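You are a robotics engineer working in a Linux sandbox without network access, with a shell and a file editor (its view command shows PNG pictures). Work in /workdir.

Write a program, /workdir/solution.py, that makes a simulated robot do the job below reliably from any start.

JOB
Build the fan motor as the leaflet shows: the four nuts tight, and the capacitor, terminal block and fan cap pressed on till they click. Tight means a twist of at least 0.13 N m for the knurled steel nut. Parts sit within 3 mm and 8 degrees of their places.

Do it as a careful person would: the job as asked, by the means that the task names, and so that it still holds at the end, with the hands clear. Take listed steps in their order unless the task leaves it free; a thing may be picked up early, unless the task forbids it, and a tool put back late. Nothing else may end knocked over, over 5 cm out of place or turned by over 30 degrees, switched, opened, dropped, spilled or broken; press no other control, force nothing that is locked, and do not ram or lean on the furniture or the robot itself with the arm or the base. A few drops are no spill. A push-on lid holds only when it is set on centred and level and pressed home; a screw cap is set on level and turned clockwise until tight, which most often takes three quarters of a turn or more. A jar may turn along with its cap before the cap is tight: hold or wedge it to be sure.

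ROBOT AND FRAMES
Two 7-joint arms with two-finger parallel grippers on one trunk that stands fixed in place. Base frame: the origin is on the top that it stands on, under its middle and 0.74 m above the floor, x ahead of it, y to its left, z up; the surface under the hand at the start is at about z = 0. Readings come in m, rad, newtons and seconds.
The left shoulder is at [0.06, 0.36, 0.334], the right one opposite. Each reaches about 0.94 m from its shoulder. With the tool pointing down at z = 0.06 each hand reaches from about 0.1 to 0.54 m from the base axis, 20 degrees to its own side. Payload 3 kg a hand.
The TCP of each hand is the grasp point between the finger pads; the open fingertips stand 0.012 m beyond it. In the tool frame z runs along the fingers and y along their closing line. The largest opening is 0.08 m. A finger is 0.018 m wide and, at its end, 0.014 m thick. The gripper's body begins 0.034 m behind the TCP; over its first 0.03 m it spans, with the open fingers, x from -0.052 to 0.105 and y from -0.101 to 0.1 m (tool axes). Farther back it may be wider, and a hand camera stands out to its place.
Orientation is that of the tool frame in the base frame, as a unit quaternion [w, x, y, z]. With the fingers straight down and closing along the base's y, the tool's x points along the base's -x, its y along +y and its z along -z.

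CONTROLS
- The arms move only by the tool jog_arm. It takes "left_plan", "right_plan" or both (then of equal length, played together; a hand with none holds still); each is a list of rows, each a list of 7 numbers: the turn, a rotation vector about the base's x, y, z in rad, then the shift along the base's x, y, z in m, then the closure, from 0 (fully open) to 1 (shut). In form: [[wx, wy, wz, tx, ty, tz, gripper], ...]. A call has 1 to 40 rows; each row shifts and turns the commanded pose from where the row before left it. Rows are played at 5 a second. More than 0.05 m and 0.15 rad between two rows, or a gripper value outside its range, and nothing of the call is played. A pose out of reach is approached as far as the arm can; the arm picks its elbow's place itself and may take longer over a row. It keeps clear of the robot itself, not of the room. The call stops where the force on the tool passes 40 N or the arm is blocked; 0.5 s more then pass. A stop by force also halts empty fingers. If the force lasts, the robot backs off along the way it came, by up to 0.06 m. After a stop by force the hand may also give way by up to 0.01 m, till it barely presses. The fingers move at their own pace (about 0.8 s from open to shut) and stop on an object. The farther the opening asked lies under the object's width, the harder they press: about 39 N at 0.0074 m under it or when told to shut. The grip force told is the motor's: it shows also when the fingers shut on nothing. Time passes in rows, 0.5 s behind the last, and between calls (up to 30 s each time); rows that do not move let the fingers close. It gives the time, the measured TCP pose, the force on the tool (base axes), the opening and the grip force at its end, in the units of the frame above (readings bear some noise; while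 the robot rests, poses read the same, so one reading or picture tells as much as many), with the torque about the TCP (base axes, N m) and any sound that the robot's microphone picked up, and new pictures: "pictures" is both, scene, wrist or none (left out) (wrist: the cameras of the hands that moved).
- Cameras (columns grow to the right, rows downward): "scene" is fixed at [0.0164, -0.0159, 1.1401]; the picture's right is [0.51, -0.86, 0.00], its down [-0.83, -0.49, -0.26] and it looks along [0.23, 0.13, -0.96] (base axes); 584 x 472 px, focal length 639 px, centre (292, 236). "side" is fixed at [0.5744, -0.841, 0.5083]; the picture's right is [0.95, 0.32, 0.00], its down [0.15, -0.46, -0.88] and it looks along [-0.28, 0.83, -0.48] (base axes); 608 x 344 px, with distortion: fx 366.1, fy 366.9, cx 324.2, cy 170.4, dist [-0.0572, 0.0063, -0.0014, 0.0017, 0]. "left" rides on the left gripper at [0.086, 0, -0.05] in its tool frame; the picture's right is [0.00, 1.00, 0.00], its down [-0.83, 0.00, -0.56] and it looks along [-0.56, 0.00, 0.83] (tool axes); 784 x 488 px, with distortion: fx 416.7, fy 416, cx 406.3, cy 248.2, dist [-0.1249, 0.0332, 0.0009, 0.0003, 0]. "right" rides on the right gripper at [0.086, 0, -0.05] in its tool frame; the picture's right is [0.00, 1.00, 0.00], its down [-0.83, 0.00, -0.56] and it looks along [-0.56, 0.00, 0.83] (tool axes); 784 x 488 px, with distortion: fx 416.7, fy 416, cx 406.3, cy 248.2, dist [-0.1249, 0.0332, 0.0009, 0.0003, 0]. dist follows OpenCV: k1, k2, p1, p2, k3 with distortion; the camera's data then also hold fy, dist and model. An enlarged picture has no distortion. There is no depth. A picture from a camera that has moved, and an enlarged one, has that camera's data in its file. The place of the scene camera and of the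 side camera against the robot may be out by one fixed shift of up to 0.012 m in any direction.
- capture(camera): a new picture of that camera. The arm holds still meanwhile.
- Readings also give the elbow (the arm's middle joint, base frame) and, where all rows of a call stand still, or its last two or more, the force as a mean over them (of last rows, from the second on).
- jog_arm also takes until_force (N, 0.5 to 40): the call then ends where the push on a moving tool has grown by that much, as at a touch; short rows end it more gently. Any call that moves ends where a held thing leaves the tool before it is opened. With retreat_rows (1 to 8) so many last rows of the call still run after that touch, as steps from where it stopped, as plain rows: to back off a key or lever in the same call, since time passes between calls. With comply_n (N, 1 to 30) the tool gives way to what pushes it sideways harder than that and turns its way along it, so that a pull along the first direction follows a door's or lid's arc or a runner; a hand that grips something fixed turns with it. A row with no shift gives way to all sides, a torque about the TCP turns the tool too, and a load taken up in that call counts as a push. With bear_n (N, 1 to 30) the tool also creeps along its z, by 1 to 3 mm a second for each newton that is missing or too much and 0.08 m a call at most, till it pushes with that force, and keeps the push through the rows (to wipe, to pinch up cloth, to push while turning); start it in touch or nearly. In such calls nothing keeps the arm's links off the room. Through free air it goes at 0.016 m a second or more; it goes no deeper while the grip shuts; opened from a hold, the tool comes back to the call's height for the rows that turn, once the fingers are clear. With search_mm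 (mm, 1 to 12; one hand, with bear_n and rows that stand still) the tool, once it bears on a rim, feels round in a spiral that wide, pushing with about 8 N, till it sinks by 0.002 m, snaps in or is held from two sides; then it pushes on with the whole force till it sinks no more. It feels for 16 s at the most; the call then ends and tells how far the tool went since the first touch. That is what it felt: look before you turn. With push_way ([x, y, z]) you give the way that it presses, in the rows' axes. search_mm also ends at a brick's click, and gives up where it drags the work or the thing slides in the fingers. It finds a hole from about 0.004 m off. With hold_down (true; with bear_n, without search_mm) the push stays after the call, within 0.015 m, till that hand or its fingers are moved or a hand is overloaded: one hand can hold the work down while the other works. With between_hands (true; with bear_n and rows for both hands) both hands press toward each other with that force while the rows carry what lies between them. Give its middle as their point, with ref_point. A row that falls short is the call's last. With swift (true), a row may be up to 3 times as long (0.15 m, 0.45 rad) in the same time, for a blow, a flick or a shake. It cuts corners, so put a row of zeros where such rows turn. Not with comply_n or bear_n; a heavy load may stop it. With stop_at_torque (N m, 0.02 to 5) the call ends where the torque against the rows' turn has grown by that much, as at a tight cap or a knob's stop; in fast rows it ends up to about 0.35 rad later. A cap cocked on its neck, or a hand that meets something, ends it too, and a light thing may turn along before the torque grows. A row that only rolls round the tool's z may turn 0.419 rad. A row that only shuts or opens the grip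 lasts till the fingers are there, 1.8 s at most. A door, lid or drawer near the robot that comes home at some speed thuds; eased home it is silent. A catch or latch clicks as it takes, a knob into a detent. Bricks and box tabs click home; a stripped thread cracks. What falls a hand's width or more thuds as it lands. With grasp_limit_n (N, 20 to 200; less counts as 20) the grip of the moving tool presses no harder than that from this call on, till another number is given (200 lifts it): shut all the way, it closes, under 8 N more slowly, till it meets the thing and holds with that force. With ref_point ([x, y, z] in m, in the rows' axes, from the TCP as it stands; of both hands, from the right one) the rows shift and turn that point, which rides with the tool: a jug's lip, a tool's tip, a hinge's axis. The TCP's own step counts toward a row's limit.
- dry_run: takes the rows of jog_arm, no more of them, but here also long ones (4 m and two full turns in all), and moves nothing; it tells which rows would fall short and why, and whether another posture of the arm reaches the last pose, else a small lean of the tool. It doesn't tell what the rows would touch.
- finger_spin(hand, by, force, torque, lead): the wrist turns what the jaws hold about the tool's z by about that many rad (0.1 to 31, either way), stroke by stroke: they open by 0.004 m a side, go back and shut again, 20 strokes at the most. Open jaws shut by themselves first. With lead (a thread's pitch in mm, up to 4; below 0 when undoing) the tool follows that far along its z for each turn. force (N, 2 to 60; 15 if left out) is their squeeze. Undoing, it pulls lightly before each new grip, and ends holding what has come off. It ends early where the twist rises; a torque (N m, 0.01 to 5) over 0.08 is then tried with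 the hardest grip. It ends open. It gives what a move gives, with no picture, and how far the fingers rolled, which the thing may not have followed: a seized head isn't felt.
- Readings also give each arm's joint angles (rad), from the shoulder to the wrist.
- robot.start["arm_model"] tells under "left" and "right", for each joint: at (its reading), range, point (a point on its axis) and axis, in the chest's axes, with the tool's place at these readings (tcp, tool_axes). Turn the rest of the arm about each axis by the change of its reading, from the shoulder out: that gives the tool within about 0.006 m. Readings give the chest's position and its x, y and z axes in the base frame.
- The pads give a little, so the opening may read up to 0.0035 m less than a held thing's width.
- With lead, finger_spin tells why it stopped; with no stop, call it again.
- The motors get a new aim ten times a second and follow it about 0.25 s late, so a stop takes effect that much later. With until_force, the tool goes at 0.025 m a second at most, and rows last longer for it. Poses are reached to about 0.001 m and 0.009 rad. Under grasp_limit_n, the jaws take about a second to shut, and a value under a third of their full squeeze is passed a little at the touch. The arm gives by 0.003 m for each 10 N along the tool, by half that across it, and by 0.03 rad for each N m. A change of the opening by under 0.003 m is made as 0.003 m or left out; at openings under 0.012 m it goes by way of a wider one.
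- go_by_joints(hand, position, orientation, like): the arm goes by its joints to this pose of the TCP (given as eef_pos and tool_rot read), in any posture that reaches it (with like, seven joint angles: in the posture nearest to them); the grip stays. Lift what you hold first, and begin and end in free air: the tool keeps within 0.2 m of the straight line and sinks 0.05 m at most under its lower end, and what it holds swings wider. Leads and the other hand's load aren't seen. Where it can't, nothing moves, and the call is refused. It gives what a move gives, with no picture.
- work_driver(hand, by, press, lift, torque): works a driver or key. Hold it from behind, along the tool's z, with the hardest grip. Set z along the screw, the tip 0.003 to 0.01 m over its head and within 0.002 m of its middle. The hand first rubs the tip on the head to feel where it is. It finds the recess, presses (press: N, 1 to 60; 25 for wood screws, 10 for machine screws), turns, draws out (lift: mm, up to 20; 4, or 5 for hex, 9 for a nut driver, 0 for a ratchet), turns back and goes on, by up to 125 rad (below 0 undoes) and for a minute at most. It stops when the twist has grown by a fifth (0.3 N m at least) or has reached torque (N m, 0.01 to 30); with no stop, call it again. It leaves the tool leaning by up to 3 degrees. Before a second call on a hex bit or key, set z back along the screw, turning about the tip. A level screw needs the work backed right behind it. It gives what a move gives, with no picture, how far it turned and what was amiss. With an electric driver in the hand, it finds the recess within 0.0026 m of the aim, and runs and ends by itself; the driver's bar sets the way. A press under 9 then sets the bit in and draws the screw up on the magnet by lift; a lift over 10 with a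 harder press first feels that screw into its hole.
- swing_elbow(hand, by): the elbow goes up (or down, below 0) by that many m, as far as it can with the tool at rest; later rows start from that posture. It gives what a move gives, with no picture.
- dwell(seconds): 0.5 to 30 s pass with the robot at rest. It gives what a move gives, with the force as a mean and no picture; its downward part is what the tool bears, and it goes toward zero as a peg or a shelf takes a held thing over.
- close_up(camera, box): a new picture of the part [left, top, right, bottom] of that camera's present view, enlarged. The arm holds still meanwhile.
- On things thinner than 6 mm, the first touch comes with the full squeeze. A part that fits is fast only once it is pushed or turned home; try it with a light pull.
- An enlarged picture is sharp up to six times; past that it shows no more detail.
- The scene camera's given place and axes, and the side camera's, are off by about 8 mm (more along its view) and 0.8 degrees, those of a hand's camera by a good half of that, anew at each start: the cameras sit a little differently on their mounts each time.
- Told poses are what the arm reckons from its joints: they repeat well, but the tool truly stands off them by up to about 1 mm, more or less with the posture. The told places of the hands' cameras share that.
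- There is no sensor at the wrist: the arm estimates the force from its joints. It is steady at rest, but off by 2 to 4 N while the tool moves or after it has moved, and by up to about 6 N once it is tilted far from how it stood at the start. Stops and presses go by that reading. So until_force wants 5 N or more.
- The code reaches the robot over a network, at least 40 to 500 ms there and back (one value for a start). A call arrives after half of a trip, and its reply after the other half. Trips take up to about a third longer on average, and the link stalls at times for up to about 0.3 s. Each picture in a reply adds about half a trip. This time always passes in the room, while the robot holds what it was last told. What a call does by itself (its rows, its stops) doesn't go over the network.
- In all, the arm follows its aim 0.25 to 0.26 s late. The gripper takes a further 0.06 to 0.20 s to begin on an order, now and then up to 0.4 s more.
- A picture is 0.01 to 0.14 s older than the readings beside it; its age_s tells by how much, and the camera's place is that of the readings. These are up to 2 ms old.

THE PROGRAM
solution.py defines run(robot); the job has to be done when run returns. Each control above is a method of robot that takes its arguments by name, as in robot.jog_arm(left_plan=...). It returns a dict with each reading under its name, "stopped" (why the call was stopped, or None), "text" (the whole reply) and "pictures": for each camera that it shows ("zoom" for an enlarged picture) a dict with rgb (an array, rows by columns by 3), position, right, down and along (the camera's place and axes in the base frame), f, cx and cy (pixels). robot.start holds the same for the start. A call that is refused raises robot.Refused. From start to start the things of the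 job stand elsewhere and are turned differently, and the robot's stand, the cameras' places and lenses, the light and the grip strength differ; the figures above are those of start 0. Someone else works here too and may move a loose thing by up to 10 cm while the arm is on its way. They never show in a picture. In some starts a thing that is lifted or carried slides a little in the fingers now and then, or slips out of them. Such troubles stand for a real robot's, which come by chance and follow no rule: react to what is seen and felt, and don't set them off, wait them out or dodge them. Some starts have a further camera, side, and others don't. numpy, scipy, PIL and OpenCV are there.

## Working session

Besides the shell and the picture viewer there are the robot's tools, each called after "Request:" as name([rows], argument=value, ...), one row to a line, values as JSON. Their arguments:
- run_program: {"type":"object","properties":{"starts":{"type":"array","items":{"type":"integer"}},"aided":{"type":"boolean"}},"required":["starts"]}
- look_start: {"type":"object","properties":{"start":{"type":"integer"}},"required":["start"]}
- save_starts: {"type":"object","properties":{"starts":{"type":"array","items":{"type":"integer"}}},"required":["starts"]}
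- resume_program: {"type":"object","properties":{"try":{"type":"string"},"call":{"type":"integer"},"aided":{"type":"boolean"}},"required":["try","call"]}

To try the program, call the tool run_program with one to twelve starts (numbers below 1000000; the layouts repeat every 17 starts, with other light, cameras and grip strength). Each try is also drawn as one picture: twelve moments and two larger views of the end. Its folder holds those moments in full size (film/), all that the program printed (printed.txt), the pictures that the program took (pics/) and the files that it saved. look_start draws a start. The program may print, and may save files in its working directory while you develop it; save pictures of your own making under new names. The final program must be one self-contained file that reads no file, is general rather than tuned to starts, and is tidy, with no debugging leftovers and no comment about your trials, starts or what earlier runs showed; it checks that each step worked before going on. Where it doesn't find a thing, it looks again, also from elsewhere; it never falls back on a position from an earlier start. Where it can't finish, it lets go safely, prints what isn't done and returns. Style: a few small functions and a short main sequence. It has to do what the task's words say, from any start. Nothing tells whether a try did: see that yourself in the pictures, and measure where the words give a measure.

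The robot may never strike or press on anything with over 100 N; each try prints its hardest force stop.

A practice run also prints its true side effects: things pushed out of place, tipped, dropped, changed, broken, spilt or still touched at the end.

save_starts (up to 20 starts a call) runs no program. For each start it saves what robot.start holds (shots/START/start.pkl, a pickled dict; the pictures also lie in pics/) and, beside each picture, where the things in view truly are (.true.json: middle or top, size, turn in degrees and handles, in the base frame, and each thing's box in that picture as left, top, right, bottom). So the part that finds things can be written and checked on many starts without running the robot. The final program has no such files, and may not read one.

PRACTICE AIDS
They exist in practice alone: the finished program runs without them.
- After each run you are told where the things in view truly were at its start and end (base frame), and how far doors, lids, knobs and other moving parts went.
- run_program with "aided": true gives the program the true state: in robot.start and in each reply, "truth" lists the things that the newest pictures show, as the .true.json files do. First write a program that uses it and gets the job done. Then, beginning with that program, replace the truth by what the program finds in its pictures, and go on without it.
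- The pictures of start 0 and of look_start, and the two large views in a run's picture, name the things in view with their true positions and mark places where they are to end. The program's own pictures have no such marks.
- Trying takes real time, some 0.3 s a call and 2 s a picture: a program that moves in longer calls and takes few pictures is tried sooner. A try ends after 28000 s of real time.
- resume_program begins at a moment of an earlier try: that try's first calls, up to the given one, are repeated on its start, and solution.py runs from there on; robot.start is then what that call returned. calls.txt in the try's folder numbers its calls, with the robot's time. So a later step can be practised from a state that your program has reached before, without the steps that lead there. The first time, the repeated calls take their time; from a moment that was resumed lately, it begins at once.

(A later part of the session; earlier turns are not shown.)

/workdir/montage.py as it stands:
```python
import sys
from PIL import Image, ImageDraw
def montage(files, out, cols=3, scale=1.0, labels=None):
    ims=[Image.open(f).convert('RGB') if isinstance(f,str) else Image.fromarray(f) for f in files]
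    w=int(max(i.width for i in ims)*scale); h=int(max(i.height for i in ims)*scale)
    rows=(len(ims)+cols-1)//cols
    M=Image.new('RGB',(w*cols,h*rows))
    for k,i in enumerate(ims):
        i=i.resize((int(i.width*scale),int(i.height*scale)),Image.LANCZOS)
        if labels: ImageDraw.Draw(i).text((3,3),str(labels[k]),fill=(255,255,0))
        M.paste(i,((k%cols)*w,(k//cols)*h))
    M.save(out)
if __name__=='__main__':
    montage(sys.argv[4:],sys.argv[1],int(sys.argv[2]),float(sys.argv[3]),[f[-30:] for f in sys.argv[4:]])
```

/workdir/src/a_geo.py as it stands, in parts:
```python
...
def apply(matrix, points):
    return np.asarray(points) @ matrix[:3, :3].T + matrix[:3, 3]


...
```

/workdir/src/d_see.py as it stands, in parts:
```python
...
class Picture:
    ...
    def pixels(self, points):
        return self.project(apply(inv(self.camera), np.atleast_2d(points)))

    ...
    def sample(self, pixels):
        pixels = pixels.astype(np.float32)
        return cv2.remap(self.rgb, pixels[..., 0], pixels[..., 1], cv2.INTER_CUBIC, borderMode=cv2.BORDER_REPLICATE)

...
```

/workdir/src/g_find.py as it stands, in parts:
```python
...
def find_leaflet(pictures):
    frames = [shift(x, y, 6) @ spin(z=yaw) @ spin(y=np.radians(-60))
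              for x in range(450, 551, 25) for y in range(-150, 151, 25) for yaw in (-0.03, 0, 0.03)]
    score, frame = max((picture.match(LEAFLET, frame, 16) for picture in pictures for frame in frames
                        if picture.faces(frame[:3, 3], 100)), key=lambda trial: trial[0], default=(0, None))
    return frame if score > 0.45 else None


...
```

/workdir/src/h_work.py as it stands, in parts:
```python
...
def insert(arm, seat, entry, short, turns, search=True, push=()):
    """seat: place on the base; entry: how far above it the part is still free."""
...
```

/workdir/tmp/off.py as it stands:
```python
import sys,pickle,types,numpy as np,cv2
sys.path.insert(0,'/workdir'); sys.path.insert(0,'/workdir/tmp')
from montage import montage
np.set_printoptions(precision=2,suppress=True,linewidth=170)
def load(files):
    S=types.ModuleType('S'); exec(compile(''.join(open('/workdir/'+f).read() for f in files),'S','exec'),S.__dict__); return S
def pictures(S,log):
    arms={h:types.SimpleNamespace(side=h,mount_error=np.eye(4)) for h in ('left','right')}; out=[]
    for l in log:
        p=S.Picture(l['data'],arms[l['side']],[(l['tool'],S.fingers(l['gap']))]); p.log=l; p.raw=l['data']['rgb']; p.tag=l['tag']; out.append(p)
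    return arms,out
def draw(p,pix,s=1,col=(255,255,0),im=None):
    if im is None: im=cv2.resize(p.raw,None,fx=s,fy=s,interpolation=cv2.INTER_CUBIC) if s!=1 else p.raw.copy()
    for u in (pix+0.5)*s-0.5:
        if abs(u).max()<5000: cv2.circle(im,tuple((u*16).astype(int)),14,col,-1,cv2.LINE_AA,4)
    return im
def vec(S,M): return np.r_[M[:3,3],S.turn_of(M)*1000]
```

View /workdir/tmp/a.png

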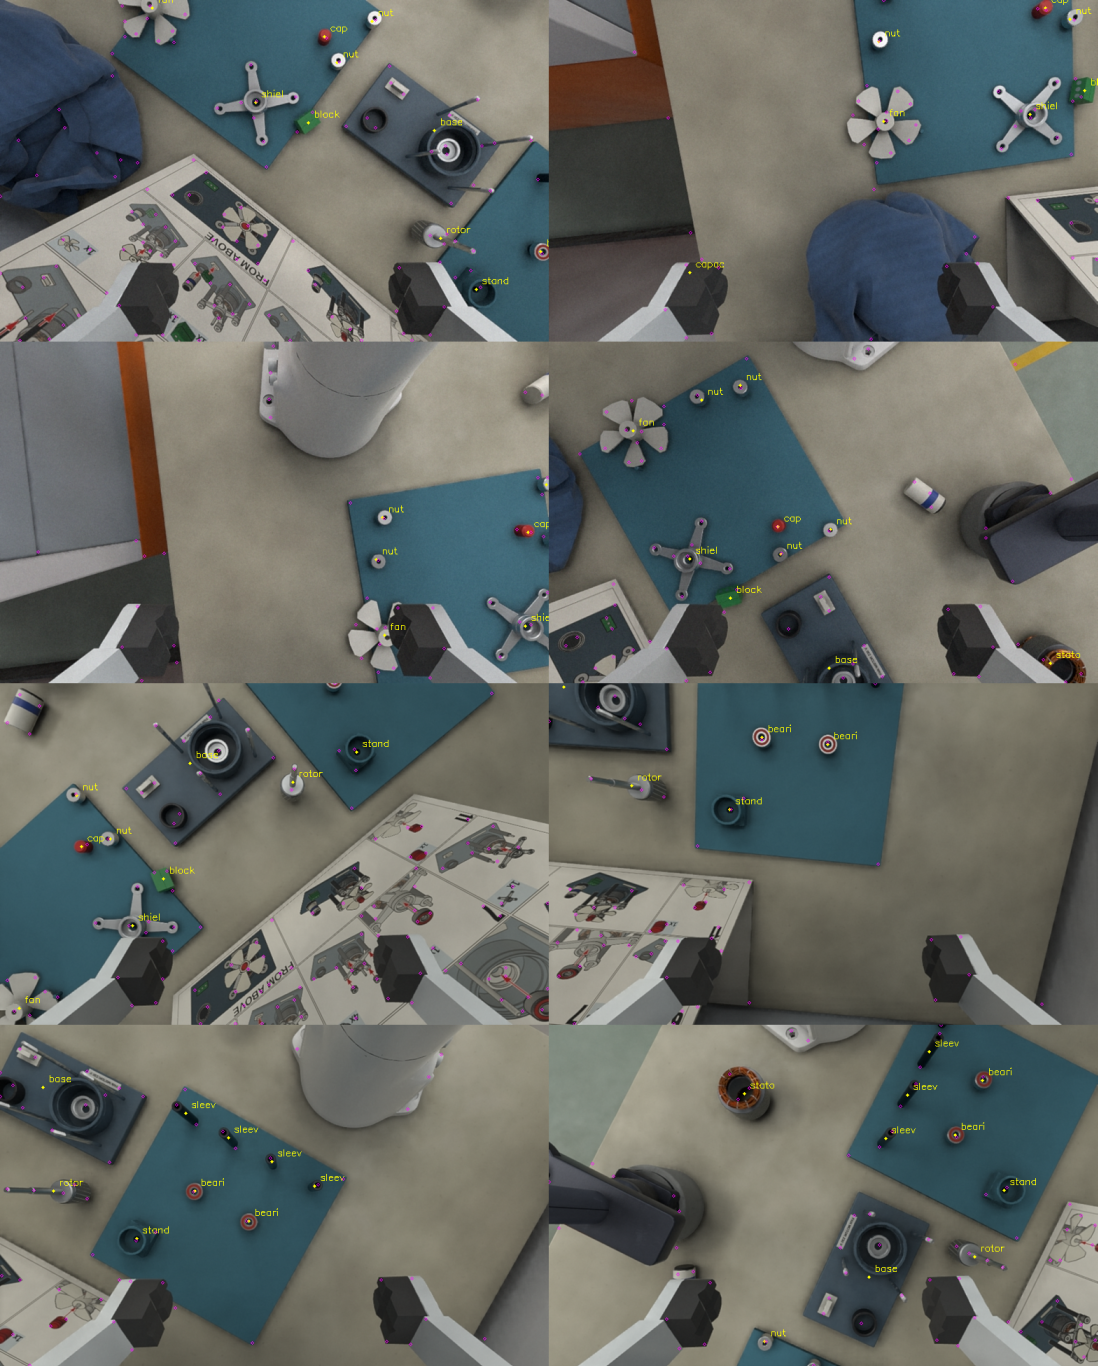

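View /workdir/tmp/b.png

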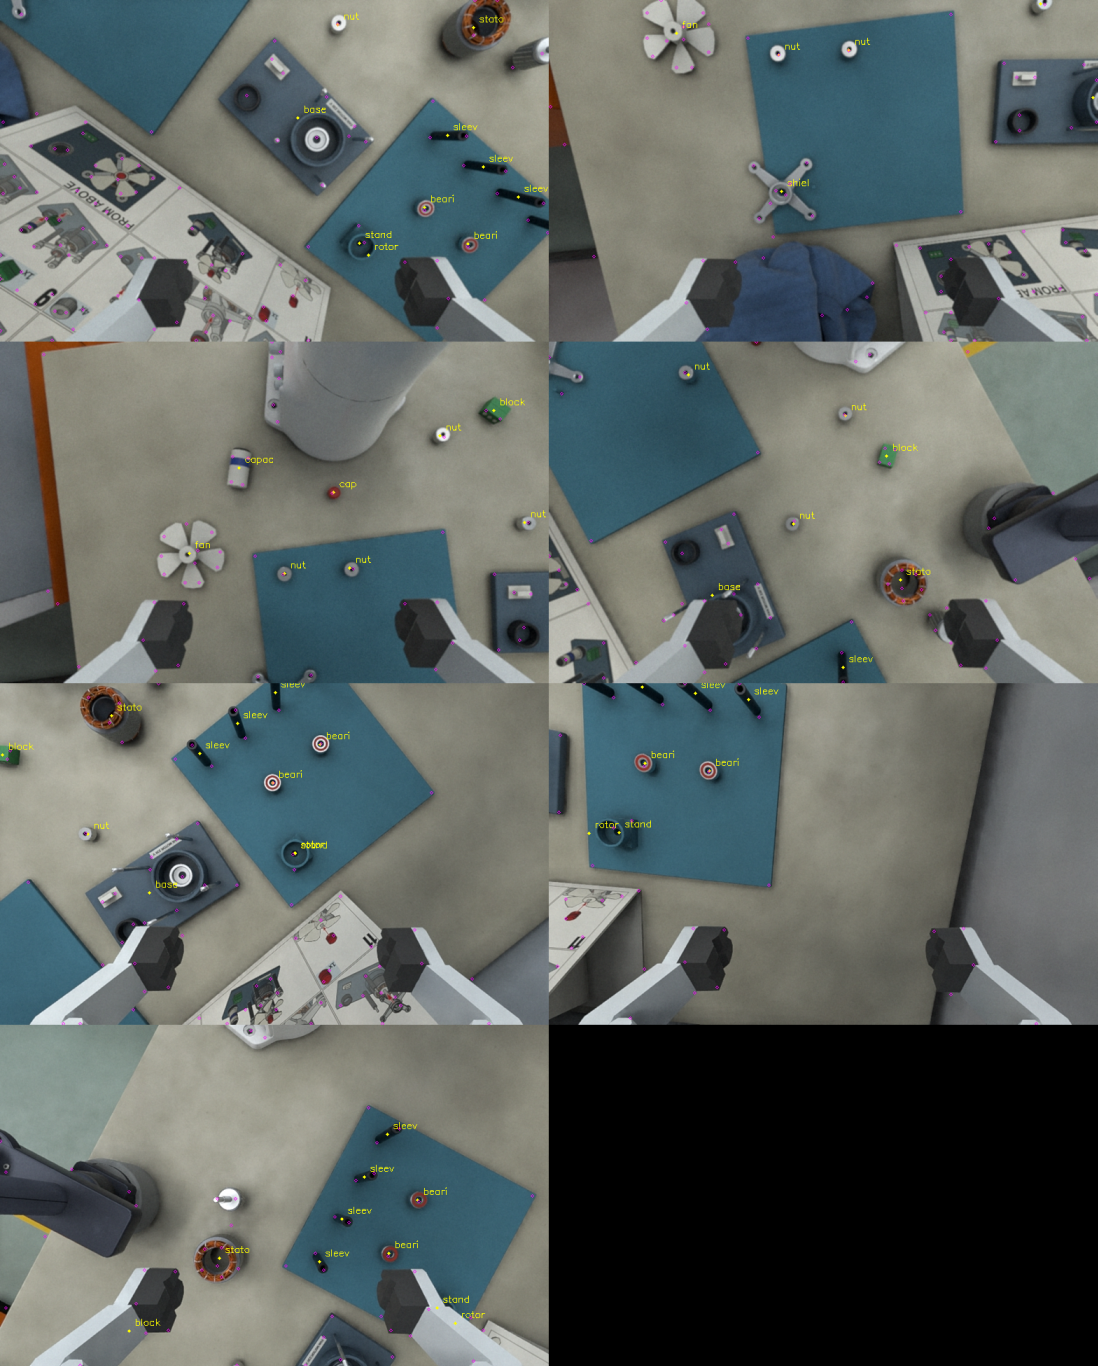

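```bash
cd /workdir; grep -n -E "pressed|open|built|at \[|held|base " runs/023_start2/printed.txt | cut -c1-170 | head -70; ls runs; ls runs/00[2-6]*/pics | head -40
```

```text
1:[321 429s] open 21.2 [ 0.  -0.4  1.4]
2:[324 432s] built nut 0.86 [ 0.07  0.19 -0.26  9.15 -7.74  0.  ]
3:[326 434s] base 0.9 [  358.82    90.17    -0.53    -2.9     -2.21 -1700.72]
10:[338 451s] held 0.0 [    9.49     0.02   -16.18   817.48  -817.05 -1405.46] -> [    9.49     0.02   -16.18   817.48  -817.05 -1405.46] 26.3
11:[340 453s] held 0.83 [    9.49     0.02   -16.18   817.48  -817.05 -1405.46] -> [   10.64     0.32   -15.91   829.39  -824.03 -1404.17] 26.3
13:[345 460s] held 0.78 [    9.49     0.02   -16.18   817.48  -817.05 -1405.46] -> [   10.59     0.34   -15.89   829.87  -823.43 -1404.69] 26.3
20:[362 484s] held 0.75 [  0.52  -0.44 -21.45  -0.75  -4.1    0.52] -> [  0.04   0.48 -21.38   3.06   4.85  -0.84] 14.0
21:[364 486s] held 0.77 [  0.52   0.48 -21.45  -0.75  -4.1    0.52] -> [ -0.13   0.48 -21.29   3.65   5.72  -3.32] 13.7
24:[367 490s] base 0.73 [  358.9     90.05    -0.83    -2.96    -2.83 -1700.62]
25:[369 492s] base 0.45 [  358.75    88.05    -1.07    -2.84    -3.52 -1701.9 ]
26:[370 492s] held 0.74 [  0.52   0.48 -21.45  -0.75  -4.1    0.52] -> [  0.04   0.4  -21.33  -1.26   3.22  -0.76] 13.7
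30:[372 497s] pressed 8 [-1.71  0.04 -0.91  1.95 -1.08 -2.81] [1.5 1.  8.3] []
32:[373 498s] pressed 15 [-2.31  0.12  0.08  0.63  0.43 -2.82] [ 0.4  2.4 12.9] [('heard', 'snap')]
33:[374 500s] pressed 25 [-2.31  0.12  0.08  1.95 -1.08 -4.31] [-2.6 -2.4 26.1] []
34:[375 500s] held 0.78 [  0.52   0.48 -21.45  -0.75  -4.1    0.52] -> [ -0.04   0.33 -21.3   -2.5    5.04   2.69] 13.7
35:[375 500s] at [-1.92  0.26 -0.42  3.55 -3.47 -2.61]
36:[376 501s] open 17.6 [ 2.4  0.2 -1.5]
37:[380 506s] built block 0.83 [ 1.6  -0.12  0.44 -7.18 13.88 -2.3 ]
38:[382 507s] base 0.78 [  359.      89.72    -0.81    -3.03    -4.05 -1700.01]
46:[394 523s] held 0.68 [   27.47    -0.32   -27.62  1567.05     4.03 -2722.13] -> [   27.38     0.37   -27.73 -1557.28    -1.15  2727.98] 23.8
47:[396 525s] held 0.75 [   27.47     0.37   -27.62  1567.05     4.03 -2722.13] -> [   27.24     0.21   -28.12 -1543.44     3.8   2733.75] 23.8
49:[403 534s] held 0.92 [   27.47     0.37   -27.62  1567.05     4.03 -2722.13] -> [   27.13     0.06   -28.5  -1528.79     9.01  2739.79] 23.8
56:[420 559s] held 0.87 [    0.01    -0.26   -46.41    -3.31     0.45 -3137.03] -> [    0.41     0.56   -46.34    -7.02     7.22 -3137.02] 23.8
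57:[422 561s] held 0.83 [    0.01     0.56   -46.41    -3.31     0.45 -3137.03] -> [    0.38     0.57   -46.29    -5.91     7.   -3137.02] 23.8
60:[425 565s] base 0.71 [  358.81    89.87    -0.95    -3.26    -4.61 -1699.64]
61:[427 567s] base 0.62 [  358.39    89.93    -0.56    -3.68    -5.57 -1695.54]
62:[428 567s] held 0.82 [    0.01     0.56   -46.41    -3.31     0.45 -3137.03] -> [    0.4      0.56   -46.34    -7.81     6.38 -3137.02] 23.8
66:[430 572s] pressed 8 [-0.06 -0.09 -4.16  1.72  0.35 -4.08] [ 0.4 -1.7  6.8] []
67:[431 573s] pressed 15 [-0.96 -0.15 -2.47  1.17 -2.43 -4.08] [-1.5 -1.5 13.4] []
69:[432 575s] pressed 25 [-1.1  -0.19  1.23  2.29 -4.09 -4.07] [-5.8 -5.5 25.4] [('heard', 'snap')]
70:[433 575s] held 0.76 [    0.01     0.56   -46.41    -3.31     0.45 -3137.03] -> [   -1.3      0.7    -46.22   -74.89    11.81 -3136.12] 23.8
71:[433 575s] at [-1.07 -0.02  1.04  2.17 -7.61 -3.66]
72:[434 577s] open 28.1 [1. 0. 0.]
73:[438 581s] built capacitor 0.85 [ -0.11  -0.09  -0.45  -4.81 -25.75   0.  ]
74:[440 582s] base 0.61 [  359.02    90.2     -0.81    -3.71    -5.9  -1693.7 ]
81:[447 592s] held 0.87 [   0.55    1.    -23.17   -7.1     3.78 1831.78] -> [   0.45    0.34  -23.16   -2.35    2.44 1851.18] 20.5
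82:[449 593s] held 0.84 [   0.55    0.34  -23.17   -7.1     3.78 1831.78] -> [   0.45    0.32  -23.14   -2.57    2.58 1851.01] 20.5
85:[452 599s] base 0.41 [  358.95    89.54    -0.29    -3.58    -5.41 -1701.34]
86:[454 601s] base 0.35 [  358.96    89.14     0.06    -3.7     -5.79 -1699.98]
87:[455 601s] held 0.73 [   0.55    0.34  -23.17   -7.1     3.78 1831.78] -> [   0.5     0.31  -23.17   -1.22    1.81 1851.76] 20.5
90:[458 606s] held 0.78 [   0.55    0.34  -23.17   -7.1     3.78 1831.78] -> [   0.49    0.31  -23.18   -1.01    1.6  1851.32] 20.5
91:[458 606s] at [ 0.31 -0.26  0.28  0.34 -1.17  6.38]
92:[459 608s] open 24.5 [ 0.8 -0.4  0.2]
93:[462 610s] built fan 0.92 [-0.26  0.23 -1.03 -5.18  0.07 19.01]
94:[464 612s] base 0.25 [  359.23    89.27    -0.09    -3.92    -6.02 -1699.75]
101:[475 628s] held 0.88 [   0.65    0.3   -17.74   -6.43    1.87 1308.85] -> [   0.08    0.28  -17.05   -2.05    2.27 1308.85] 15.1
102:[477 630s] held 0.8 [   0.65    0.28  -17.74   -6.43    1.87 1308.85] -> [   0.01    0.26  -17.03   -2.24    4.5  1308.84] 15.1
106:[483 639s] base 0.62 [  358.96    89.87    -0.1     -3.7     -5.79 -1702.11]
107:[485 640s] base 0.69 [  359.14    90.38     0.29    -3.54    -6.58 -1693.78]
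108:[486 640s] held 0.82 [   0.65    0.28  -17.74   -6.43    1.87 1308.85] -> [   0.01    0.25  -17.02   -3.11    4.97 1308.84] 15.1
111:[489 645s] pressed 8 [-0.68 -0.97  0.71  7.06  0.9  -1.1 ] [1.4 1.6 7.8] []
113:[490 647s] pressed 15 [-1.18 -1.04  1.61  7.06  0.9  -1.1 ] [ 1.2  1.8 13.3] [('heard', 'snap')]
114:[491 648s] pressed 25 [-1.34 -1.37  3.01  7.21 -1.1  -3.24] [ 1.5  2.5 23.4] []
115:[492 648s] held 0.59 [   0.65    0.28  -17.74   -6.43    1.87 1308.85] -> [   1.85    0.38  -16.78   -4.6   -12.27 1308.86] 15.1
116:[492 648s] at [-1.73 -1.85  2.88  7.14 -6.65 -1.41]
117:[493 650s] open 19.1 [ 2.  -0.1  0.3]
118:[497 654s] built cap 0.86 [ 0.07 -0.43 -0.74  6.32 -2.33 -0.  ]
119:[499 656s] base 0.65 [  359.38    90.25     0.1     -2.97    -5.55 -1694.06]
002_start6
003_start6
004_start6
005_start2
005_start7
005_start9
006_start6
007_start2
008_start2
009_start2
010_start0
010_start1
010_start12
010_start13
010_start15
010_start3
010_start4
010_start5
010_start7
010_start9
011_start2
012_start2
013_start2
014_start2
015_start2
016_start2
017_start2
018_start2
019_start2
020_start2
021_start2
022_start2
023_start2
024_start2
025_start2
runs/002_start6/pics:
000_left.json
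000_left.png
000_right.json
000_right.png
000_scene.json
000_scene.png
000_side.json
000_side.png

runs/003_start6/pics:
000_left.json
000_left.png
000_right.json
000_right.png
000_scene.json
000_scene.png
000_side.json
000_side.png
003_right.json
003_right.png
004_zoom.json
004_zoom.png
005_zoom.json
005_zoom.png
006_zoom.json
006_zoom.png
007_zoom.json
007_zoom.png
010_right.json
010_right.png
011_zoom.json
011_zoom.png
012_zoom.json
012_zoom.png
013_zoom.json
013_zoom.png
014_zoom.json
014_zoom.png
```

```bash
cd /workdir; python3 - <<'EOF'
import pickle,cv2,numpy as np,sys
sys.path.insert(0,'tmp')
from off import *
S=load(['src/%s.py'%n for n in 'a_geo b_solid c_arm d_see e_parts f_cell g_find'.split()])
log=pickle.load(open('runs/010_start15/log.pkl','rb')); arms,P=pictures(S,log); P=[p for p in P if p.tag=='survey']
f=S.find_leaflet(P); print(vec(S,f))
X,Y=np.meshgrid(np.arange(100,0,-.2),np.arange(-40,-210,-.2),indexing='ij'); pts=S.apply(f,np.c_[X.ravel(),Y.ravel(),0*X.ravel()])
ims=[p.sample(p.pixels(pts).reshape(*X.shape,2)).clip(0,255).astype(np.uint8) for p in (P[0],P[4])]
cv2.imwrite('tmp/m.png',np.hstack(ims)[...,::-1])
EOF
```

```text
[  513.03    96.77     7.8      0.   -1047.2      0.  ]
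```

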